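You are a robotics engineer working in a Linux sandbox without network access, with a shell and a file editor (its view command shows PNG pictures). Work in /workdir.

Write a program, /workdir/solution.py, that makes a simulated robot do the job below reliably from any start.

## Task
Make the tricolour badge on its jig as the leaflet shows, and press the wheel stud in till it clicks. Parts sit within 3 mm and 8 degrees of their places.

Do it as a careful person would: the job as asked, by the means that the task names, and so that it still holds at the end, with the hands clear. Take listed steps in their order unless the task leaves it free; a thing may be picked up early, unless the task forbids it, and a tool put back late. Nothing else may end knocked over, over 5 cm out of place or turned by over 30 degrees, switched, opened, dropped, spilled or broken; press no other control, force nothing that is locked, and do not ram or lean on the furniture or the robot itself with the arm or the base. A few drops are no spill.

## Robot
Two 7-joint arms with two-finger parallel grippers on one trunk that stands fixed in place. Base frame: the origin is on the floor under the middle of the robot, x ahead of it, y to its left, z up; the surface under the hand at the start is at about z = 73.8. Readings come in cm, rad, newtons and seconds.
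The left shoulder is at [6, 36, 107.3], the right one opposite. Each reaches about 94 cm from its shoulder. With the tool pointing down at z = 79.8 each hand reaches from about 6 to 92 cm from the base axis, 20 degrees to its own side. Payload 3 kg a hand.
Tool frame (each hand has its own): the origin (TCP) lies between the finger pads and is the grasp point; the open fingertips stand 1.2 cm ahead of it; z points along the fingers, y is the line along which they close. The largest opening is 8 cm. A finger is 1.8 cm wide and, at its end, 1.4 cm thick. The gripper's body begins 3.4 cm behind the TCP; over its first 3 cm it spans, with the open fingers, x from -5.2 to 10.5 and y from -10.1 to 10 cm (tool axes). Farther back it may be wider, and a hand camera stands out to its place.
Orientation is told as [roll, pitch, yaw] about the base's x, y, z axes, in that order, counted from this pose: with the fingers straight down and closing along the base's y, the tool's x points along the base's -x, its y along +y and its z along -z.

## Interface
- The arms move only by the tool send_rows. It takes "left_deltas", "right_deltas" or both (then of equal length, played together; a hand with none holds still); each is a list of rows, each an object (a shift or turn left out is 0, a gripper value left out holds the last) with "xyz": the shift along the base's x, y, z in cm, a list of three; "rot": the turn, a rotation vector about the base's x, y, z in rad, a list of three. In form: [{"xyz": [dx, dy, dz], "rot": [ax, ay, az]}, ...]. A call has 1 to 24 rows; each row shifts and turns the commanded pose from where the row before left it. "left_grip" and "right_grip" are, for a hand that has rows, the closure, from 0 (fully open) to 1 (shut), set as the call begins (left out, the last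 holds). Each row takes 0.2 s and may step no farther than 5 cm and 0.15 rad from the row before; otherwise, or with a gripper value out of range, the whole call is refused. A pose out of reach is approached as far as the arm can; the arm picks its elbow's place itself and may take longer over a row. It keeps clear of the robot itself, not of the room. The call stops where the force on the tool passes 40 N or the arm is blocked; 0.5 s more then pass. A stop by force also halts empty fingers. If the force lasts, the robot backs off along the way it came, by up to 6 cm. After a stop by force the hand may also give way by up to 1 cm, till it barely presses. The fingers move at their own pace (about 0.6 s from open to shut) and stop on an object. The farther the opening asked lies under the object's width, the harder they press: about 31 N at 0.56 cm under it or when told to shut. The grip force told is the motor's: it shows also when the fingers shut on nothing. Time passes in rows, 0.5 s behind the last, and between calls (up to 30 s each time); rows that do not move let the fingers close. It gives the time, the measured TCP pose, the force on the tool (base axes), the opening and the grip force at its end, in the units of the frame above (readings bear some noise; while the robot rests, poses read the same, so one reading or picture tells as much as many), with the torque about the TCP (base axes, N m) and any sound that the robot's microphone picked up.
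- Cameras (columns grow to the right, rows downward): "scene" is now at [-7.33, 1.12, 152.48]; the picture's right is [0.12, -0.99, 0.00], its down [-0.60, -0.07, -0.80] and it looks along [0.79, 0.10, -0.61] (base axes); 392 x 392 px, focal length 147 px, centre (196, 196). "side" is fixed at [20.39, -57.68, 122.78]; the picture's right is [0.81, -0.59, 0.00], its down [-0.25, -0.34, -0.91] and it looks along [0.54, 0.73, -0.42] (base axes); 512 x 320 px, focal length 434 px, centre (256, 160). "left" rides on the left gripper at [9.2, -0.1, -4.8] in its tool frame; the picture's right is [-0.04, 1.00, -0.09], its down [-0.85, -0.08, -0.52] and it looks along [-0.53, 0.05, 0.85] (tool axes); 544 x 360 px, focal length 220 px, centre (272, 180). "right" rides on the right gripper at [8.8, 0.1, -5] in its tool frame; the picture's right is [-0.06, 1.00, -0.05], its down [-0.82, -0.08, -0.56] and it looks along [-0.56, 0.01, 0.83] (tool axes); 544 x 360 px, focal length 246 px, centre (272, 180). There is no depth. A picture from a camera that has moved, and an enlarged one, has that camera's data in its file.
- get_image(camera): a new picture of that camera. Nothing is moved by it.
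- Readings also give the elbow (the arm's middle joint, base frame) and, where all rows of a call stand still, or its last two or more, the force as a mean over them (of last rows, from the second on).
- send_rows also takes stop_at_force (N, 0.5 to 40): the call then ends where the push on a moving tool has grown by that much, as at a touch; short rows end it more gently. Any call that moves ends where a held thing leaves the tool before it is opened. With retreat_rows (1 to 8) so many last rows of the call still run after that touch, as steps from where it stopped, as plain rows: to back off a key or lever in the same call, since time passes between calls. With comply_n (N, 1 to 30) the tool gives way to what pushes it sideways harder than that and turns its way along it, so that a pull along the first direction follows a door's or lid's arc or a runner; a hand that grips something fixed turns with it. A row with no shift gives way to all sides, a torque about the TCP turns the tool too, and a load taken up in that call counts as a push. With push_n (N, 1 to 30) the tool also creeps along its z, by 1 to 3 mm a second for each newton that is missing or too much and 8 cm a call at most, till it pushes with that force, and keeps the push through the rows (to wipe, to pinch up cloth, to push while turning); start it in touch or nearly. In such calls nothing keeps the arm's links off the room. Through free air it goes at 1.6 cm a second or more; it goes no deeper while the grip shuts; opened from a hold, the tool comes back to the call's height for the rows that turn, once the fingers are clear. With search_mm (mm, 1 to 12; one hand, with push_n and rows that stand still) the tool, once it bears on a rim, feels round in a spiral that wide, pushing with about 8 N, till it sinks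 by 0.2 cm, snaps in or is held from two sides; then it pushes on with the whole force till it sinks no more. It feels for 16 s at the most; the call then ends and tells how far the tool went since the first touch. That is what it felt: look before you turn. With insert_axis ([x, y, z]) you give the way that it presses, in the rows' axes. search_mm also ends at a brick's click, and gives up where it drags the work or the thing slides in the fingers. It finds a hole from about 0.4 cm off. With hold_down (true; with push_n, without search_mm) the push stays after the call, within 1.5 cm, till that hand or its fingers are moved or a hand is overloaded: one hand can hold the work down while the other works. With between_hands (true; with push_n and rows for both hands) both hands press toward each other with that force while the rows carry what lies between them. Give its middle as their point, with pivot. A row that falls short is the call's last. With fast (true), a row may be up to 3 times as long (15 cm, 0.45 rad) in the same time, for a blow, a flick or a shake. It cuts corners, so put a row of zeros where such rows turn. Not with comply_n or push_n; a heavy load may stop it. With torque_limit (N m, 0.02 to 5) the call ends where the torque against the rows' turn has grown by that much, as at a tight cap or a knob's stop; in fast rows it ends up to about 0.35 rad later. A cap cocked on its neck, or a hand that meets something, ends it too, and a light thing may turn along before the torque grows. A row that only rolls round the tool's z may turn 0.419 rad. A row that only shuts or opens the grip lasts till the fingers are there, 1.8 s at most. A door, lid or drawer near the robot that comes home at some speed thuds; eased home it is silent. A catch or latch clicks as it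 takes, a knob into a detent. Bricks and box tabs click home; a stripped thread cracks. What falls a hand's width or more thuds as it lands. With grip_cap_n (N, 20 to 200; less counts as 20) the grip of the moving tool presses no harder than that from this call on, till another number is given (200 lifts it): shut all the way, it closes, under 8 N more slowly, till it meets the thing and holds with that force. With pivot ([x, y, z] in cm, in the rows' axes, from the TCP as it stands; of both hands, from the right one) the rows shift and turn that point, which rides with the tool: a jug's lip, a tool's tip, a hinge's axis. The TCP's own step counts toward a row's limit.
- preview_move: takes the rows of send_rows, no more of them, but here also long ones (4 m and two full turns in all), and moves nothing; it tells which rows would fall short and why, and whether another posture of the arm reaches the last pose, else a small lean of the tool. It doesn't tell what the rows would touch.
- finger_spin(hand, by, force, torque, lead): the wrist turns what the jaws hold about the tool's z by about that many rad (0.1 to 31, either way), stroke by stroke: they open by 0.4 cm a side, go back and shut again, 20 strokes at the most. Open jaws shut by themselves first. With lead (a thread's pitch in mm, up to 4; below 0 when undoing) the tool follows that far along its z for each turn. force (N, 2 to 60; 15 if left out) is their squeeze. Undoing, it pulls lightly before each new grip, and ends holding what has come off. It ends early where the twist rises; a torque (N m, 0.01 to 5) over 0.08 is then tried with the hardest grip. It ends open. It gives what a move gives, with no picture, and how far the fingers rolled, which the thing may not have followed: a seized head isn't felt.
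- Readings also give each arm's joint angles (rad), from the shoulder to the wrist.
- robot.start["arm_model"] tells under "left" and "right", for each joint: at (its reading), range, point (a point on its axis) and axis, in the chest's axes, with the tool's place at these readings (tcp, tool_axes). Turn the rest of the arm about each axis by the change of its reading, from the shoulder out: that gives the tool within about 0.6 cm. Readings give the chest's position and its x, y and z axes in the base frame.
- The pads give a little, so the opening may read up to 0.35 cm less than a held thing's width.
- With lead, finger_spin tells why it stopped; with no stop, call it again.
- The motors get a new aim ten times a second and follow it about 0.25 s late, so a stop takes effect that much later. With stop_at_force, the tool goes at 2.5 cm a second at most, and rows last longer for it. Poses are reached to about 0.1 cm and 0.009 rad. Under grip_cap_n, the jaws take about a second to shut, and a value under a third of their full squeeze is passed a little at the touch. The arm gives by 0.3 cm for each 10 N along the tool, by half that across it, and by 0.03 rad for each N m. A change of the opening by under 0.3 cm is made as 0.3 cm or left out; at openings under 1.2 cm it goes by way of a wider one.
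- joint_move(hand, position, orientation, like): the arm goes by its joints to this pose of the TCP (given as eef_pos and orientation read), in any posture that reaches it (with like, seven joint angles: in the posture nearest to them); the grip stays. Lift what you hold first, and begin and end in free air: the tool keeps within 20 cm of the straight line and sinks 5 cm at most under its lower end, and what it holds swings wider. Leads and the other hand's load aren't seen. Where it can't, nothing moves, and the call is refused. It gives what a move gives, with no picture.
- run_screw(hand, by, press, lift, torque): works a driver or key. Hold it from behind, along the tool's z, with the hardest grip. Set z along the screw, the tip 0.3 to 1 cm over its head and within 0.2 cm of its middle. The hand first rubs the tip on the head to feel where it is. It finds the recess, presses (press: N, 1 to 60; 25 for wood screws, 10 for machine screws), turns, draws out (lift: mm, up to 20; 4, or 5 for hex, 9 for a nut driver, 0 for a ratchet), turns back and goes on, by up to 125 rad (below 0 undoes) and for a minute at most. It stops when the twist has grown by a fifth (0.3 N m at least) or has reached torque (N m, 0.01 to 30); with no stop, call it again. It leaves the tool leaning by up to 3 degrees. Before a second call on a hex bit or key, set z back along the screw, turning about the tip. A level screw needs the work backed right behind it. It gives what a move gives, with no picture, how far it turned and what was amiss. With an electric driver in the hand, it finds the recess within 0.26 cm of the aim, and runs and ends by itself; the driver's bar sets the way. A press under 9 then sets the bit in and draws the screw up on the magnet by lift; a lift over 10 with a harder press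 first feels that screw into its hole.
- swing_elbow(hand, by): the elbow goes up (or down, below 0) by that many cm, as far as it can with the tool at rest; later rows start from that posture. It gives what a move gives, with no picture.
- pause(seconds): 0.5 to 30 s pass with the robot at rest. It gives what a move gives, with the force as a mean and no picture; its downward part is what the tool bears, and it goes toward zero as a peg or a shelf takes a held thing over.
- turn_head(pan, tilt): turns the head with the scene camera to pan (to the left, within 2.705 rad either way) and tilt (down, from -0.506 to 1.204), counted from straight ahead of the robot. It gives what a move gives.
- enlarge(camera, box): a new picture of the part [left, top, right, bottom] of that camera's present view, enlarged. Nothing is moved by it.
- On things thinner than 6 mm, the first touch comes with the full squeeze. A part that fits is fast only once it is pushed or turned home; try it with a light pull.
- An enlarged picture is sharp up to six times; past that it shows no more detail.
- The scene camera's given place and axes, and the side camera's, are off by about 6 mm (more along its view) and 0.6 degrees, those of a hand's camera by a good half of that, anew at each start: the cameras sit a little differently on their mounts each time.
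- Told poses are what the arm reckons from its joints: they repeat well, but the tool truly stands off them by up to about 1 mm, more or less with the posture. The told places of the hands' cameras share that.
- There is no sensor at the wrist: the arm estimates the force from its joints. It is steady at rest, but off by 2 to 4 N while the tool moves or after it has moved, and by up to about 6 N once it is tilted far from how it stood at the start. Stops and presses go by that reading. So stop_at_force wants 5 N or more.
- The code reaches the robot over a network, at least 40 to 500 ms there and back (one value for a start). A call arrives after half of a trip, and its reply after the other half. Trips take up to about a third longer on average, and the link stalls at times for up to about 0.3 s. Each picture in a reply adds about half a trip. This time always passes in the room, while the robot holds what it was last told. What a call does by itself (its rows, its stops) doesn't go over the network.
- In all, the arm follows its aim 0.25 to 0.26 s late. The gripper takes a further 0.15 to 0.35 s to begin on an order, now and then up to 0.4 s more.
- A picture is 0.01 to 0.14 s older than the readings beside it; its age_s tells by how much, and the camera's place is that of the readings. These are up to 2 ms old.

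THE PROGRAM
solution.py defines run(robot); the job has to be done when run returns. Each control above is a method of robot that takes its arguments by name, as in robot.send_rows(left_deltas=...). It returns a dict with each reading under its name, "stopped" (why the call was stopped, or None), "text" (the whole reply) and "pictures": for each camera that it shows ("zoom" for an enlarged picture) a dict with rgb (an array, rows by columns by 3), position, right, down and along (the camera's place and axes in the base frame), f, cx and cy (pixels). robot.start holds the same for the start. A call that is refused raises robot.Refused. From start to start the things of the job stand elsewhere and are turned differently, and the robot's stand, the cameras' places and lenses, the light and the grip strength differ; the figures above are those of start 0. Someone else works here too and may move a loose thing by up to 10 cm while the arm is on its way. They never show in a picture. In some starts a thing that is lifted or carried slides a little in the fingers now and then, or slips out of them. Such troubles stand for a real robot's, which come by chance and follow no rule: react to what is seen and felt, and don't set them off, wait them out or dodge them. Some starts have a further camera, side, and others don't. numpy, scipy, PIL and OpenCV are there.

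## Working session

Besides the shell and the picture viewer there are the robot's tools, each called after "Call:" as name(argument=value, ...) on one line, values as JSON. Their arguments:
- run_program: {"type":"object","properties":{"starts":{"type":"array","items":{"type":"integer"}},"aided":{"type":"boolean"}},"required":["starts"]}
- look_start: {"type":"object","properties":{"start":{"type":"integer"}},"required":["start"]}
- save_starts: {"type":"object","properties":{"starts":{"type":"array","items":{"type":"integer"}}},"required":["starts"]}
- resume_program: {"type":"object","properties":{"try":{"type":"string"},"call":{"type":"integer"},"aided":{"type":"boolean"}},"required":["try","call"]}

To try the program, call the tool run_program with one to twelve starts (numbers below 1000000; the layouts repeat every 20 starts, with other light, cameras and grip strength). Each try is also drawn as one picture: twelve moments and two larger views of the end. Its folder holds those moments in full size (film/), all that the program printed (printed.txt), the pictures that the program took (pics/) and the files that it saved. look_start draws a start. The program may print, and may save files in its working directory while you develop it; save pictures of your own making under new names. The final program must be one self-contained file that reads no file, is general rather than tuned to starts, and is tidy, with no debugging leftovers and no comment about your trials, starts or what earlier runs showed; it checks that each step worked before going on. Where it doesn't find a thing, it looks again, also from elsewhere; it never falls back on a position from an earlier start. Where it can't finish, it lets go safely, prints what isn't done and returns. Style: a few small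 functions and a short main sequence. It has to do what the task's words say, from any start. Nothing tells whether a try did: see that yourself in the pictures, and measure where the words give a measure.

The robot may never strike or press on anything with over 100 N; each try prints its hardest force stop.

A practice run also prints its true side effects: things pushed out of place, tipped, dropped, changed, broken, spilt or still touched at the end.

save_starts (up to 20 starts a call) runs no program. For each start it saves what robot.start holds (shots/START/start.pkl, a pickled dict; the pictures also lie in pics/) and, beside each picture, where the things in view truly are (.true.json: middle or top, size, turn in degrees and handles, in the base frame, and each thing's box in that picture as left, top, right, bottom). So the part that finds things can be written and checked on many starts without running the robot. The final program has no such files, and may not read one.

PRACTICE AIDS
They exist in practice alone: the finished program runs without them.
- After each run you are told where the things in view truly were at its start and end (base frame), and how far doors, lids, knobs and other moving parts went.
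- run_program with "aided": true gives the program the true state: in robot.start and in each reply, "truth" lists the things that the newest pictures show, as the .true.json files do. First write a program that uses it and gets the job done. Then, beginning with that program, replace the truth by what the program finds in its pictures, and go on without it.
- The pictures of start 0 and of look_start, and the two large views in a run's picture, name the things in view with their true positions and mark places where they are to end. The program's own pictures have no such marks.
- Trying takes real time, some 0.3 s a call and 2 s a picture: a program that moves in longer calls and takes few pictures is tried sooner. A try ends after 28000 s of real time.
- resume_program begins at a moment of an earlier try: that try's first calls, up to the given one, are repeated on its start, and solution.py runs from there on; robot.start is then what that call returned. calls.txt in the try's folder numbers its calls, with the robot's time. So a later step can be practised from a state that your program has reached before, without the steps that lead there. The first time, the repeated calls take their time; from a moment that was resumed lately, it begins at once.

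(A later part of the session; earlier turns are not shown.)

```bash
cd /workdir && ls && wc -l src/* && cat build.sh && cat src/a_geometry.py src/b_shapes.py
```

```text
build.sh
dev
pics
runs
shots
solution.py
src
start0
  168 src/a_geometry.py
  221 src/b_shapes.py
  271 src/c_vision.py
  186 src/d_arm.py
  218 src/e_bench.py
  386 src/f_job.py
 1450 total
#!/bin/sh
# usage: build.sh [dev [drop]]
cd /workdir; cat src/*.py > solution.py
if [ "$1" = dev ]; then (echo; cat dev/draw.py dev/debug.py) >> solution.py; fi
if [ "$2" = drop ]; then cat dev/drop.py >> solution.py; fi
python -c "import solution"
"""Builds the tricolour badge on its jig: back, tails, fans, rosettes, wheel stud.

Every thing has a mesh, whose pose is fitted to the pictures of the hand cameras: first by its
colour, then by its edges. Lengths are in cm, angles in rad, poses are 4 x 4 matrices.
"""
import itertools
from collections import namedtuple
from contextlib import suppress
from functools import lru_cache

import cv2
import numpy as np
from numpy.lib.stride_tricks import sliding_window_view
from scipy.linalg import eigvalsh
from scipy.ndimage import gaussian_filter
from scipy.spatial.transform import Rotation

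# ---------------------------------------------------------------- poses

DEG = np.pi / 180
UP = np.array([0.0, 0.0, 1.0])
DOWN = np.diag([-1.0, 1.0, -1.0, 1.0])

# How far a fit may shift a pose along x, y, z and turn it about them.
FREE = (1, 1, 1, 0.3, 0.3, 0.3)
LEVEL = (1, 1, 1, 0.002, 0.002, 0.3)
NEARLY_LEVEL = (1, 1, 1, 0.005, 0.005, 0.3)
SLIDING = (1, 1, 0.003, 0.002, 0.002, 0.1)
UNTURNED = (1, 1, 1, 0.003, 0.003, 0.003)


def pose(shift=(0, 0, 0), rotvec=(0, 0, 0)):
    frame = np.eye(4)
    frame[:3, :3] = cv2.Rodrigues(np.array(rotvec, float))[0]
    frame[:3, 3] = shift
    return frame


def shifted(x=0.0, y=0.0, z=0.0):
    return pose((x, y, z))


def turned(x=0.0, y=0.0, z=0.0):
    return pose(rotvec=(x, y, z))


def raised(frame, height):
    return shifted(z=height) @ frame


def distance(a, b):
    return np.linalg.norm(a[:3, 3] - b[:3, 3])


def inverse(frame):
    return np.linalg.inv(frame)


def apply(frame, points):
    return np.asarray(points) @ frame[:3, :3].T + frame[:3, 3]


def unit(vectors):
    return vectors / (np.linalg.norm(vectors, axis=-1, keepdims=True) + 1e-12)


def wrap(angle):
    return (angle + np.pi) % (2 * np.pi) - np.pi


def nudged(frame, step):
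    """The pose shifted by step[:3] and turned about its own origin by step[3:], in base axes."""
    result = pose(rotvec=step[3:]) @ frame
    result[:3, 3] = frame[:3, 3] + step[:3]
    return result


def step_between(start, goal):
    turn = Rotation.from_matrix(goal[:3, :3] @ start[:3, :3].T).as_rotvec()
    return np.r_[goal[:3, 3] - start[:3, 3], turn]


# ---------------------------------------------------------------- meshes
# A solid is an array of closed loops (loop, corner, xyz); neighbouring loops are joined by faces.


def lathe(profile, sides=32):
    """Revolves (radius, height) pairs about z."""
    a = np.arange(sides) * 2 * np.pi / sides
    return np.array([np.c_[r * np.cos(a), r * np.sin(a), np.full(sides, z)] for r, z in profile])


def capped(*loops):
    loops = np.array(loops, float)
    first, last = (np.broadcast_to(loop.mean(0), loop.shape) for loop in loops[[0, -1]])
    return np.array([first, *loops, last])


def level(outline, z):
    return np.c_[outline, np.full(len(outline), z)]


def prism(outline, bottom, top):
    return capped(level(outline, bottom), level(outline, top))


def mirrored(half):
    return list(half) + [(x, -y) for x, y in half[::-1] if y]


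def rectangle(x0, x1, y0, y1):
    return [(x0, y0), (x1, y0), (x1, y1), (x0, y1)]


def box(x0, x1, y0, y1, bottom, top):
    return prism(rectangle(x0, x1, y0, y1), bottom, top)


def slab(x0, x1, y0, y1, bottom, top, radius):
    """A box with rounded edges."""
    x, z = (radius - arc(radius, np.arange(4) * 30 * DEG)).T
    rings = [*zip(z, bottom + x), *zip(x, top - z)]
    return capped(*(level(rectangle(x0 + d, x1 - d, y0 + d, y1 - d), height) for d, height in rings))


def arc(radius, angles):
    return np.c_[radius * np.cos(angles), radius * np.sin(angles)]


class Shape:
    """A rigid thing made of solids, with points sampled along their edges, and of covers, which only hide."""

    def __init__(self, solids, spacing=0.15, covers=()):
        self.solids, self.covers = list(solids), list(covers)
        self.vertices, quads, edges = connect(self.solids + self.covers)
        self.middle = (self.vertices.min(0) + self.vertices.max(0)) / 2
        self.radius = np.linalg.norm(self.vertices - self.middle, axis=1).max()
        corners = self.vertices[quads]
        normals = np.cross(corners[:, 2] - corners[:, 0], corners[:, 3] - corners[:, 1])
        real, normals = np.linalg.norm(normals, axis=1) > 1e-7, unit(normals)
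        self.triangles = np.concatenate([corners[real][:, :3], corners[real][:, [0, 2, 3]]])

        edges = edges[edges[:, 0] < sum(solid.size for solid in self.solids) / 3]
        edges = edges[np.sort(np.unique(self.vertices[edges[:, :2]].mean(1).round(4), axis=0, return_index=True)[1])]
        length = np.linalg.norm(self.vertices[edges[:, 1]] - self.vertices[edges[:, 0]], axis=1)
        cosine = normals[edges[:, 2:]].prod(1).sum(1)
        counts = np.ceil(length / spacing).astype(int) * (real[edges[:, 2:]].all(1) & (cosine < 0.9995) & (length > 0.03))
        share = np.concatenate([(np.arange(n) + 0.5) / n for n in counts if n])[:, None]
        start, end = self.vertices[edges[:, :2].repeat(counts, 0).T]
        faces = edges[:, 2:].repeat(counts, 0)
        self.points, self.tangents = start + share * (end - start), unit(end - start)
        self.sharp = cosine.repeat(counts) < 0.8
        widths = 2 * np.linalg.norm(np.cross(corners.mean(1)[faces] - start[:, None], self.tangents[:, None]), axis=2)
        self.faces = normals[faces] * widths[..., None]


def connect(solids):
    """The solids' vertices, their faces as four vertex numbers, and their edges as two vertex and two face numbers."""
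    vertices, quads, edges = np.empty((0, 3)), np.empty((0, 4), int), []
    for solid in solids:
        v = len(vertices) + np.arange(solid.size // 3).reshape(solid.shape[:2])
        w, f = np.roll(v, -1, 1), v[:-1] - len(vertices) + len(quads)
        vertices = np.r_[vertices, solid.reshape(-1, 3)]
        quads = np.r_[quads, np.dstack([v[:-1], w[:-1], w[1:], v[1:]]).reshape(-1, 4)]
        edges += [np.dstack([v[1:-1], w[1:-1], f[:-1], f[1:]]), np.dstack([v[:-1], v[1:], f, np.roll(f, 1, 1)])]
    return vertices, quads, np.concatenate([table.reshape(-1, 4) for table in edges])


# ---------------------------------------------------------------- the things of the job


def pleats(inner, outer, angles):
    heights = np.where(np.arange(len(angles)) % 2, 0.7, 0.1)
    return np.stack([np.c_[arc(radius, angles), heights] for radius in (inner, outer)], 1)


def rosette_shape(count, radius, hub, hole, foot):
    return Shape([
        pleats(hub, radius + 0.07, np.linspace(0, 2 * np.pi, 2 * count + 1)),
        lathe([(foot, 0), (radius, 0), (radius, 0.087), (hub, 0.087)], 48),
        lathe([(hub, 0.087), (hub, 0.7), (hole + 0.08, 0.7), (hole, 0.62), (hole, -0.55),
               (foot - 0.12, -0.55), (foot, -0.43), (foot, 0)], 24)], 0.2)


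def fan_shape():
    share = np.linspace(-1, 1, 27)
    inner, outer = arc(1.33, 0.967 * share), arc(3.95, 1.02 * share)
    sheet = np.stack([level(inner, 0), level(outer, 0), level(outer, 0.09), level(inner, 0.09)], 1)
    eyelet = lathe([(0.458, 0.65), (0.458, 0.705), (0.27, 0.705), (0.27, 0)], 20) + [FAN_EYELET, 0, 0]
    return Shape([pleats(1.34, 4.01, 0.988 * share), capped(*sheet), eyelet], 0.2)


def tail_shape():
    outline = mirrored([*arc(0.58, np.arange(4) * 30 * DEG), (-0.37, 0.585), (-1.8, 1), (-10, 1), (-9, 0)])
    eyelet = lathe([(0.27, 0.3), (0.53, 0.3), (0.53, 0.31), (0.27, 0.31), (0.27, 0.3), (0.53, 0.3)], 20)
    return Shape([prism(outline, 0, 0.3), eyelet], 0.1)


def back_shape():
    def pin(x, y, z, height):
        return lathe([(0, 0), (0.22, 0), (0.22, height - 0.11), (0.12, height), (0, height)], 12) + [x, y, z]

    bar = rectangle(0.75, 1.45, -1.8, 1.8)
    return Shape([
        lathe([(0.34, 0), (2.7, 0), (2.7, 0.69), (0.44, 0.69), (0.34, 0.6), (0.34, 0)], 48),
        prism(mirrored([(-1.5, 2.33), (-3.37, 2.58), (-3.97, 0.81)]), 0.003, 0.22),
        capped(level(rectangle(0.87, 1.33, -1.68, 1.68), -0.6), level(bar, -0.48), level(bar, 0)),
        *(pin(x, y, 0.69, 0.56) for x, y in arc(FAN_EYELET, FAN_TURNS)),
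        *(pin(*seat[:3, 3], 0.46) for seat in TAIL_SEATS.values()),
        *(apply(turned(z=a + np.pi), box(1.56, 2.62, -0.03, 0.03, 0.69, 1.1)) for a in FAN_TURNS)])


def stud_shape():
    return Shape([lathe([(0.29, 0), (1.2, 0), (1.2, 0.7), (1.1, 0.8), (0, 0.8)]),
                  lathe([(0, -2.6), (0.17, -2.6), (0.29, -2.48), (0.29, 0)], 20),
                  lathe([(0.85, 0.8), (0.85, 0.805), (0, 0.805)])], 0.1)


def slotted_block(origin):
    outer, slot = rectangle(-3.57, 2.29, -2.25, 2.25), rectangle(0.68, 1.46, -1.85, 1.85)
    return np.array([level(slot, -0.8), level(outer, -0.8), level(outer, 0), level(slot, 0), level(slot, -0.8)]) + origin


def jig_shape():
    steps = mirrored([(0.8, 1.5), (0.8, 1.22), (0.68, 1.1), (0.2, 1.1)])
    rest = capped(*[[(-0.4, y, -0.8), (0.4, y, -0.8), (0.4, y, z), (-0.4, y, z)] for z, y in steps])
    return Shape([slab(-15.15, 4.83, -6.8, 6.8, -JIG_HEIGHT, -0.79, 0.28), slotted_block(0),
                  *(apply(seat @ shifted(-7.5, 0, -0.235), rest) for seat in TAIL_SEATS.values())], 0.25)


def tail_board_shape():
    risers = [box(x - 0.37, x + 0.37, y - 0.7, y + 0.7, 0.9, 1.8) for x in (-1.4, -8.0) for y in (-4.8, 0, 4.8)]
    return Shape([slab(-10.75, 10.75, -7.5, 7.5, 0, 0.95, 0.15), slotted_block([7.2, 0, 1.75]), *risers], 0.3)


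def rosette_board_shape():
    def tube(x, y, outer, inner, top):
        return lathe([(inner, 0.9), (outer, 0.9), (outer, top), (inner, top), (inner, 0.9)], 16) + [x, y, 0]

    holders = [tube(-6.2, -4.8, 1.7, 1.33, 1.88), tube(1.4, -4.8, 1.1, 0.73, 1.88), tube(7.6, -4.8, 0.8, 0.36, 3.7),
               *(tube(x, 4.8, 0.8, 0, 1.8) for x in (-7.2, -0.4, 6.4))]
    return Shape([slab(-10.75, 10.75, -9.5, 9.5, 0, 0.95, 0.15), *holders], 0.3)


def fingers_shape(gap):
    pad = [(-0.9, -0.57), (0.9, -0.57), (0.9, 0.86), (0.66, 1.2), (-0.66, 1.2), (-0.9, 0.86)]
    link = capped(level(rectangle(-0.9, 0.9, 0.78, 1.44), -0.57),
                  *(level(rectangle(-1.05, 1.05, 1.76, 2.55), z) for z in (-2.23, -3.4)))
    finger = [prism(pad, 0, 0.95)[..., [0, 2, 1]], prism(pad, 0.95, 1.44)[..., [0, 2, 1]], link]
    return Shape([(solid + [0, gap / 2, 0]) * [1, side, 1] for side in (1, -1) for solid in finger], 0.1)


JIG_HEIGHT = 3.5
FAN_EYELET = 2.145
FAN_TURNS = np.array([0, 120, -120]) * DEG
TAIL_SEATS = {"green": pose((-2.94, -1.91, 0.22), (0, 0, 14 * DEG)),
              "white": pose((-3.44, 0, 0.22)),
              "orange": pose((-2.94, 1.91, 0.22), (0, 0, -14 * DEG))}


LEANS = (0, -10, 10, -20, 20, -27, 27, -33, 33, -39, 39, -45, 45)
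OVERTURNED = pose((0, 0, 0.7), (np.pi, 0, 0))

# A grip is the tool's pose in the part's frame, the width between the pads, how little it is liked,
# and whether it is fine enough to seat the part with; other grips only lay it down elsewhere.
Grip = namedtuple("Grip", "frame width cost fine")


def pinches(point, heading, width, cost=0.0, leans=LEANS, fine=(-10, 20), depth=1.2):
    """Grips with the pads, depth cm ahead of the TCP, on a point: from above or leaning, and either way round."""
    return [Grip(pose(point, (0, 0, (heading + half) * DEG)) @ DOWN @ turned(y=lean * DEG) @ shifted(z=-depth),
                 width, cost + abs(lean) / 20, fine[0] <= lean <= fine[1]) for lean in leans for half in (0, 180)]


def headings(step, start=0, end=360):
    return [turned(z=a * DEG) for a in np.arange(start, end, step)]


def tilts(*angles):
    """No tilt, and each of these angles in every direction."""
    rings = [arc(a * DEG, np.arange(0, 360, 60 / k) * DEG) for k, a in enumerate(angles, 1)]
    return [np.eye(4)] + [turned(x, y) for ring in rings for x, y in ring]


class Thing:
    """Something to be found. It lies with one of its turns and leans, its middle about level cm over the table."""

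    def __init__(self, name, shape, look, turns, leans=(np.eye(4),), level=2.0, slack=LEVEL):
        self.name, self.shape, self.look, self.level, self.slack = name, shape, look, level, slack
        self.attitudes = [lean @ turn for lean in leans for turn in turns]
        self.outlines = turns[::1 + (len(turns) - 1) // 24]
        self.tumbled = []
        self.pose = None

    def middle(self):
        return apply(self.pose, self.shape.middle)

    def spans(self, frame):
        """Whether that pose lies over this thing."""
        if self.pose is None or frame is None:
            return False
        corners, point = self.shape.vertices, (inverse(self.pose) @ frame)[:3, 3]
        return ((corners.min(0) < point) & (point < corners.max(0)))[:2].all()


class Part(Thing):
    """A part of the badge. It belongs on any one of its seats, which are poses in its support's frame.

    It is let go at release, counted from the seat. Its anchor is the point that goes onto a pin or into a hole.
    Its host is the loose rosette, if any, that has the hole; once well in that, it goes onward cm farther.
    After a fall it may lie in one of its tumbled attitudes; on its face it is taken by one of its back grips.
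    The fingertips aim to pass a thin part by its bite, unless they meet what it lies on.
    """

    def __init__(self, name, shape, look, turns, *leans, support, seats, grips, has_face=True, on_edge=(), pleated=False,
                 bite=0.0, anchor=(0, 0, 0), host=None, onward=0.0, rest=None, release=shifted(z=0.08)):
        super().__init__(name, shape, look, turns, *leans, slack=FREE)
        sides = [np.eye(4), OVERTURNED][:1 + has_face]
        self.tumbled = [[lean @ turn @ side for lean in tilts(12, 24, 38) for turn in turns] for side in sides]
        self.tumbled[0] += [turn @ side for side in on_edge for turn in turns]
        self.back_grips = [Grip(side @ grip.frame, grip.width, grip.cost, False) for grip in grips for side in sides[1:]]
        self.support, self.seats, self.grips, self.pleated, self.bite = support, seats, grips, pleated, bite
        self.anchor, self.host, self.onward, self.rest, self.release = anchor, host, onward, rest, release
        self.tried = []

    def times_tried(self, tool):
        """How often the hand has set out for about that pose on account of this part."""
        return sum(distance(tool, other) < 3 and np.sum(tool[:3, :3] * other[:3, :3]) > 2.8 for other in self.tried)

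    def apart(self, a, b):
        """How far two poses of the part are from each other, where it is most."""
        return np.linalg.norm(apply(a - b, self.shape.vertices), axis=1).max()


def back_part(jig):
    rim = [grip for z in (0.05, 0.3) for heading in (0, -12, 12)
           for grip in pinches((0, 0, z), heading, 5.36, 2 * z + abs(heading) / 20)]
    pins = [grip for a in FAN_TURNS for grip in pinches((*arc(-1.07, a)[0], 0.85), a / DEG, 4.0, cost=2.5)]
    return Part("back", back_shape(), "black", headings(10), tilts(11, 22),
                support=jig, seats=[np.eye(4)], grips=rim + pins)


def tail_part(colour, back):
    grips = [grip for x in np.linspace(-9, -2.4, 7) for grip in pinches((x, 0, -0.15), 0, 2.0, abs(x + 5.7), fine=(-10, 10))]
    return Part(colour + " tail", tail_shape(), colour, headings(3), support=back, seats=[TAIL_SEATS[colour]],
                grips=grips, bite=0.18, has_face=False, on_edge=[turned(x=a * DEG) for a in (-84, -68, -52, 52, 68, 84)],
                rest=apply(TAIL_SEATS[colour], (-7.5, 0, 0)), release=pose((0, 0, 0.08), (0, 6 * DEG, 0)))


def fan_part(back):
    grips = [grip for z in (0.12, 0.36) for a in (0, -13, 13, -26, 26)
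             for grip in pinches((*arc(2.46, a * DEG)[0], z), 90 + a, 2.96, 2 * z + abs(a) / 15)]
    on_edge = [turned(x=tilt * DEG) @ turned(z=a * DEG) for tilt in (60, 90, 120) for a in (60, 90, 120, 270)]
    return Part("fan", fan_shape(), "orange pleats", headings(3), tilts(14), support=back, grips=grips, on_edge=on_edge,
                seats=[pose((0, 0, 0.69), (0, 0, a)) for a in FAN_TURNS], pleated=True, anchor=(FAN_EYELET, 0, 0))


def rosette_part(name, shape, look, pleat_count, width, back, height, host=None):
    grips = [grip for z in (0.15, 0.35) for heading in range(0, 180, 15)
             for grip in pinches((0, 0, z), heading, width, 2 * z)]
    pitch = 360 / pleat_count
    return Part(name, shape, look, headings(pitch / 4, 0, pitch), tilts(8, 16, 24, 32), support=back,
                seats=[shifted(z=height) @ turn for turn in headings(pitch)], grips=grips, pleated=True, host=host)


def stud_part(back, rosette):
    """The stud is round, so its frame is always rolled to have y level; its fine grips close along y."""
    leans = (0, -20, -30, -40, -45, -50, -55, -70, -90, -110, -125, -140, 50, 70, 90, 110, 125, 140)
    across = [grip for depth in (0.6, 0.95) for grip in pinches((0, 0, 0.4), 0, 2.4, depth, leans, (-55, 0), depth)]
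    askew = [Grip(shifted(z=z) @ turned(y=-70 * DEG) @ grip.frame, width, grip.cost, False)
             for heading, z, width in ((20, 0.4, 2.5), (35, 0.4, 2.6), (48, 0.4, 2.8), (70, -0.7, 3.7), (90, -0.8, 3.6))
             for side in (1, -1) for grip in pinches((0, 0, 0), side * heading, width, 6 + heading / 45, depth=0.7)]
    lying = [turn @ turned(y=a * DEG) for a in (90, 70) for turn in headings(7.5)]
    return Part("wheel stud", stud_shape(), "navy", lying + [np.eye(4), DOWN],
                support=back, seats=[shifted(z=2.79) @ turn for turn in headings(10)], grips=across + askew,
                has_face=False, host=rosette, onward=1.65, release=shifted(z=0.3))


def badge_layers(jig):
    """The parts in the leaflet's order, with those together that lie side by side."""
    back = back_part(jig)
    large = rosette_part("large rosette", rosette_shape(28, 2.73, 0.896, 0.694, 1.234), "white pleats",
                         28, 5.5, back, 1.39)
    small = rosette_part("small rosette", rosette_shape(20, 1.82, 0.543, 0.343, 0.645), "green",
                         20, 3.7, back, 2.09, large)
    return [[back], [tail_part(colour, back) for colour in TAIL_SEATS], [fan_part(back) for _ in FAN_TURNS],
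            [large], [small], [stud_part(back, small)]]
```

```bash
cd /workdir && cat src/c_vision.py
```

```text
# ---------------------------------------------------------------- pictures

CONFIRMED, FOUND, SURE = 0.27, 0.35, 0.48  # scores of a fit
GAMMA = 2.2
NARROW = 2.5  # pixels: a narrower face shows no crease
BLOOM = 2.0  # pixels
MAP_CELL = 0.25
FAINT = 0.3  # the likeness of a pleated part's plain side, and of what lies on another part
HUES = {"white": (1, 1, 1), "green": (1, 3, 1), "orange": (6, 3, 1)}


class View:
    """A picture, its camera, and the (shape, pose) pairs that may stand in front of things."""

    def __init__(self, picture, correction=np.eye(4), blockers=()):
        self.rgb = np.asarray(picture["rgb"], np.float32)
        self.light = cv2.GaussianBlur(self.rgb ** GAMMA, (0, 0), 0.8)
        self.camera = camera_pose(picture) @ correction
        self.eye = self.camera[:3, 3]
        self.f = picture["f"]
        self.centre = np.array([picture["cx"], picture["cy"]]) - 0.5
        self.size = np.array(self.rgb.shape[1::-1])
        self.blockers = list(blockers)

    def project(self, points):
        local = (points - self.eye) @ self.camera[:3, :3]
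        return self.centre + self.f * local[..., :2] / np.maximum(local[..., 2:], 0.1)

    def scale(self, point):
        """Pixels per cm at a point."""
        return self.f / max((point - self.eye) @ self.camera[:3, 2], 0.1)

    def contains(self, pixels, margin=3):
        return ((pixels > margin) & (pixels < self.size - 1 - margin)).all(-1)


def camera_pose(picture):
    frame = pose(picture["position"])
    axes = np.array([picture["right"], picture["down"], picture["along"]]).T
    frame[:3, :3] = Rotation.from_matrix(axes).as_matrix()
    return frame


def hidden(points, triangles, eye):
    """Which points lie behind one of the triangles, seen from the eye."""
    corners = triangles - eye
    sides = np.cross(corners, np.roll(corners, 1, 1))
    volume = (sides[:, 0] * corners[:, 1]).sum(1)
    sides = (sides[abs(volume) > 1e-6] / volume[abs(volume) > 1e-6, None, None]).astype(np.float32)
    rays = (points - eye - 0.03 * unit(points - eye)).astype(np.float32)
    a, b, c = (rays @ sides[:, k].T for k in range(3))
    return ((a >= 0) & (b >= 0) & (c >= 0) & (a + b + c > 1)).any(1)


def visible_edges(shape, frame, view, most=3000):
    """Numbers of the shape's edge points that should show in the view."""
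    eye = apply(inverse(frame), view.eye)
    world = apply(frame, shape.points)
    widths = np.einsum("nkj,nj->nk", shape.faces, unit(eye - shape.points)) * view.scale(world.mean(0))
    outline, crease = widths.prod(1) < 0, shape.sharp & (abs(widths).min(1) > NARROW)
    chosen = np.flatnonzero((outline | crease) & view.contains(view.project(world)))
    chosen = chosen[chosen * 0.618034 % 1 * len(chosen) < most]
    for other, place in view.blockers + [(shape, frame)]:
        chosen = chosen[~hidden(world[chosen], apply(place, other.triangles), view.eye)]
    return chosen


def match_edges(view, points, tangents, reach):
    """Searches across each edge point, up to reach cm, for a step in colour.

    Returns the pixels found, the directions searched, how clear and parallel each step is (0 to 1),
    and how much the brightness rises there (-1 to 1).
    """
    pixels = view.project(points)
    along = unit(view.project(points + 0.01 * tangents) - pixels)
    across = along[:, ::-1] * [1, -1]
    span = max(reach * view.scale(points.mean(0)), 2.0)
    offsets = np.arange(-int(span) - 2, int(span) + 3)
    line = pixels[:, None] + offsets[:, None] * across[:, None]
    strips = np.array([cv2.remap(view.light, (line + k * along[:, None]).astype(np.float32), None,
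                                 cv2.INTER_LINEAR, borderMode=cv2.BORDER_REPLICATE) for k in (-1.5, 0, 1.5)])
    profile = strips.mean(0)
    slope, step = (np.linalg.norm(p[:, 2:] - p[:, :-2], axis=2) / 2 for p in (profile, profile ** (1 / GAMMA)))
    drift = np.linalg.norm(strips[2] ** (1 / GAMMA) - strips[0] ** (1 / GAMMA), axis=2)[:, 2:-2] / 3
    before, peak, after, step = slope[:, :-2], slope[:, 1:-1], slope[:, 2:], step[:, 1:-1]
    where = offsets[2:-2] + (after - before) / np.maximum(2 * (2 * peak - before - after), 1e-6)
    contrast = np.where((peak >= before) & (peak > after), np.maximum(step - 1.0, 0), 0)
    weight = contrast / (contrast + 1.5) * np.cos(np.arctan2(drift, step)) ** 4
    best = np.argmax(np.sqrt(contrast) * np.exp(-(offsets[2:-2] / span) ** 2), 1)
    rise = np.tanh(np.log((profile[:, 4:].max(2) + 1) / (profile[:, :-4].max(2) + 1)))
    where, weight, rise = (table[np.arange(len(best)), best] for table in (where, weight, rise))
    return pixels + np.where(weight > 0, where, span)[:, None] * across, across, weight, rise


def edge_equations(shape, frame, view, index, reach):
    """Per edge point: its misfit in cm, how that changes with the pose and with bloom, its weight, and its normal."""
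    points = shape.points[index]
    found, across, weight, rise = match_edges(view, apply(frame, points), shape.tangents[index] @ frame[:3, :3].T, reach)

    def misfit(step):
        return ((view.project(apply(nudged(frame, step), points)) - found) * across).sum(1)

    error, scale = misfit(np.zeros(6)), view.scale(apply(frame, shape.middle))
    slopes = [(misfit(step) - error) / 1e-4 for step in 1e-4 * np.eye(6)]
    return error / scale, np.stack([*slopes, -rise], 1) / scale, weight, across


def fit_pose(shape, guess, view, reaches=(0.2, 0.15, 0.1, 0.06, 0.04, 0.04), slack=FREE):
    """Lays the shape on the edges in the view, allowing for bloom: bright areas look a little wider than they are.

    Also returns a score: the share of the edges that is really there, in the direction where it is least.
    """
    x, stiffness = np.zeros(7), 1 / np.square([*slack, BLOOM])
    pixel = 1 / view.scale(apply(guess, shape.middle))
    for number, reach in enumerate(reaches):
        frame = nudged(guess, x[:6])
        if number % 3 == 0:
            index = visible_edges(shape, frame, view)
        if len(index) <= 10:
            return frame, 0.0
        error, jacobian, weight, across = edge_equations(shape, frame, view, index, reach)
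        error += jacobian[:, 6] * x[6]
        for _ in range(6):
            trust = weight / (1 + (error / max(reach / 3, pixel / 2)) ** 2) / 0.1 ** 2
            normal = jacobian.T @ (trust[:, None] * jacobian) + np.diag(stiffness)
            step = -np.linalg.solve(normal, jacobian.T @ (trust * error) + stiffness * x)
            x, error = x + step, error + jacobian @ step
    support = weight * np.exp(-(error / max(0.03, pixel)) ** 2)
    return nudged(guess, x[:6]), eigvalsh(across.T * support @ across, across.T @ across + 4 * np.eye(2))[0]


def edge_field(view, shrink):
    """Per pixel of the shrunk picture: its edge's direction as a doubled angle, sized by its clearness."""
    small = cv2.resize(np.sqrt(view.rgb + 8), None, fx=shrink, fy=shrink, interpolation=cv2.INTER_AREA)
    slope = cv2.Sobel(small, -1, 1, 0) + 1j * cv2.Sobel(small, -1, 0, 1)
    field = (slope ** 2).sum(2) / ((abs(slope) ** 2).sum(2) + 12)
    return gaussian_filter(field, 1.0).astype(np.complex64)


def rank_poses(shape, guesses, view, radius, grain):
    """Slides each guess up to radius cm across the view, in steps of grain, to where its edges agree best."""
    middle = apply(guesses[0], shape.middle)
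    shrink, steps = 1 / (grain * view.scale(middle)), int(radius / grain)
    windows = sliding_window_view(np.pad(edge_field(view, shrink), (steps, steps + 1)), (2 * steps + 1,) * 2)
    ranked = []
    for guess in guesses:
        index = visible_edges(shape, guess, view, 400)
        points = apply(guess, shape.points[index])
        pixels = view.project(points)
        along = unit(view.project(points + 0.01 * shape.tangents[index] @ guess[:3, :3].T) - pixels) @ [1, 1j]
        columns, rows = ((pixels + 0.5) * shrink).astype(int).T
        votes = np.tensordot(-np.conj(along ** 2).astype(np.complex64), windows[rows, columns], 1).real / (len(index) + 10)
        down, right = np.unravel_index(votes.argmax(), votes.shape)
        ranked.append((votes.max(), pose(view.camera[:3, :2] @ [right - steps, down - steps] * grain) @ guess))
    return [frame for _, frame in sorted(ranked, key=lambda entry: -entry[0])]


def best_pose(shape, guesses, view, radius, depth, slack=FREE):
    """The best fit, and its score, from guesses that may be off by radius across and by depth along the view."""
    middle = apply(guesses[0], shape.middle)
    ray, grain = unit(middle - view.eye), min(shape.radius / 45, 3.5 / view.scale(middle))
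    fits = []
    for guess in rank_poses(shape, guesses, view, radius, grain)[:24]:
        deeper = [pose(k * ray) @ guess for k in depth * np.array([0, -1, -2 / 3, -1 / 3, 1 / 3, 2 / 3, 1])]
        start = rank_poses(shape, deeper, view, 5 * grain, grain)[0]
        fits.append(fit_pose(shape, start, view, np.geomspace(3 * grain, 0.04, 6), slack))
    starts = [frame for frame, _ in sorted(fits, key=score_of)[-3:]]
    starts += [pose(0.3 * ray) @ starts[-1], pose(-0.3 * ray) @ starts[-1], guesses[0]]
    return max((fit_pose(shape, start, view, slack=slack) for start in starts), key=score_of)


def follow(shape, guess, view, radius, *groups, slack=FREE, lying=True):
    """The shape's pose near the guess, turned like it or like an attitude from the groups; None if it isn't there.

    What is lying counts as level unless a tilt fits the picture clearly better. A weaker fit will do
    for a large shape, and for one that is just where it was expected.
    """
    frame, score = best_pose(shape, [guess], view, radius, radius, slack)
    for attitudes in groups:
        if score < SURE:
            guesses = [pose(apply(guess, shape.middle)) @ attitude @ pose(-shape.middle) for attitude in attitudes]
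            frame, score = max((frame, score), best_pose(shape, guesses, view, radius, 1.3 * radius, slack), key=score_of)
    if lying and frame[2, 2] > np.cos(15 * DEG):
        flat = pose(apply(frame, shape.middle), (0, 0, np.arctan2(frame[1, 0], frame[0, 0]))) @ pose(-shape.middle)
        flat, flat_score = fit_pose(shape, flat, view, slack=LEVEL)
        if flat_score > 0.93 * score:
            frame, score = flat, max(score, flat_score)
    plausible = shape.radius > 10 or radius <= 1 and distance(frame, guess) < 0.3
    return frame if score > (CONFIRMED if plausible else FOUND) else None


def score_of(fit):
    return fit[1]


def likeness(rgb, look):
    """How much each pixel has that look, from 0 to 1; rgb is counted in multiples of the table's colour."""
    def ramp(value, low, high):
        return np.clip((value - low) / (high - low), 0, 1)

    r, g, b = np.moveaxis(rgb + 0.02, 2, 0)
    grey = ramp((rgb.min(2) + 0.02) / (rgb.max(2) + 0.02), 0.66, 0.8)
    ripple = abs(np.log(g) - gaussian_filter(np.log(g), 1.5))
    ripple = ramp(gaussian_filter(np.minimum(ripple, 0.12), 1.5), 0.015, 0.07)
    white, orange = grey * ramp(g, 1.0, 1.7), ramp(r / g, 1.45, 1.75) * ramp(r, 0.8, 1.6)
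    return {"green": ramp(g / np.maximum(r, b), 1.2, 1.6),
            "navy": ramp(b / np.maximum(r, g), 1.15, 1.55),
            "teal": ramp(b / r, 1.3, 1.8),
            "walnut": ramp(r / g, 1.35, 1.55) * ramp(g, 1.2, 0.8),
            "wood": ramp(r / b, 1.2, 1.45) * ramp(r / g, 1.65, 1.45),
            "black": grey * ramp(g, 1.0, 0.55),
            "white": white,
            "orange": orange,
            "white pleats": np.maximum(grey * ripple * ramp(g, 0.4, 0.7), FAINT * white),
            "orange pleats": np.maximum(ramp(r / g, 1.5, 2.0) * ripple, FAINT * orange)}[look]


def paint(canvas, triangles, values):
    """Fills triangles, given in pixels, so that the highest value stays on top."""
    for k in np.argsort(values):
        cv2.fillConvexPoly(canvas, np.clip(16 * triangles[k], -1e6, 1e6).astype(np.int32), float(values[k]), shift=4)
    return canvas


def silhouette(view, bodies):
    """The pixels that the (shape, pose) pairs cover, as ones."""
    canvas = np.zeros(view.rgb.shape[:2], np.float32)
    for shape, frame in bodies:
        paint(canvas, view.project(apply(frame, shape.triangles)), np.ones(len(shape.triangles)))
    return canvas


def has_its_hue(thing, frame, view):
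    """Tells a part from its look-alikes of other colours."""
    inside = silhouette(view, [(thing.shape, frame)]) > silhouette(view, view.blockers)
    hue, seen = thing.look.split()[0], unit(view.rgb[inside]).sum(0)
    return hue not in HUES or hue == max(HUES, key=lambda name: unit(HUES[name]) @ seen)


def from_above(view, others, z):
    """Lays the view on the height z: the places, their colours against the table's, and which are in sight."""
    places = np.dstack(np.meshgrid(np.arange(25, 105, MAP_CELL), np.arange(-75, 75, MAP_CELL), z))
    pixels = view.project(places).astype(np.float32)
    sight = (1 - silhouette(view, view.blockers)) * np.maximum(1 - silhouette(view, others), FAINT)
    rgb = cv2.remap(view.rgb, pixels, None, cv2.INTER_LINEAR, borderMode=cv2.BORDER_REPLICATE)
    sight = cv2.remap(cv2.erode(sight, np.ones((5, 5))), pixels, None, cv2.INTER_NEAREST)
    by_wood = gaussian_filter((rgb[..., 0] > 1.4 * rgb[..., 2]) * sight, 3 / MAP_CELL) > 0.1
    bare = by_wood & (sight > FAINT) & (rgb.min(2) > 0.77 * rgb.max(2))
    table = np.percentile(rgb[bare] if bare.sum() > 500 else view.rgb.reshape(-1, 3), 45, axis=0)
    return places, rgb / (table + 1), sight


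def propose(thing, view, others, table, least):
    """Rough poses, the likeliest first, where a patch has the thing's look and outline."""
    places, rgb, sight = from_above(view, others, table + thing.level)
    like, scores = likeness(rgb, thing.look) * sight, []
    rim = int(max(thing.shape.radius / 4, 1) / MAP_CELL)
    half = int(thing.shape.radius / MAP_CELL) + rim + 1
    outlines = [turn @ pose(-thing.shape.middle) for turn in thing.outlines]
    for outline in outlines:
        corners = apply(outline, thing.shape.triangles)[..., :2] / MAP_CELL + half
        inside = paint(np.zeros((2 * half + 1,) * 2, np.float32), corners, np.ones(len(corners)))
        around = cv2.dilate(inside, np.ones((3, 3)), iterations=rim) - inside
        scores.append(cv2.filter2D(like, -1, inside / inside.sum() - around / around.sum(), borderType=cv2.BORDER_CONSTANT))
    best, which = np.max(scores, 0), np.argmax(scores, 0)
    while best.max() > least:
        column, row = cv2.minMaxLoc(best)[3]
        yield pose(places[row, column]) @ outlines[which[row, column]]
        cv2.circle(best, (column, row), half - rim + 2, 0, -1)
```

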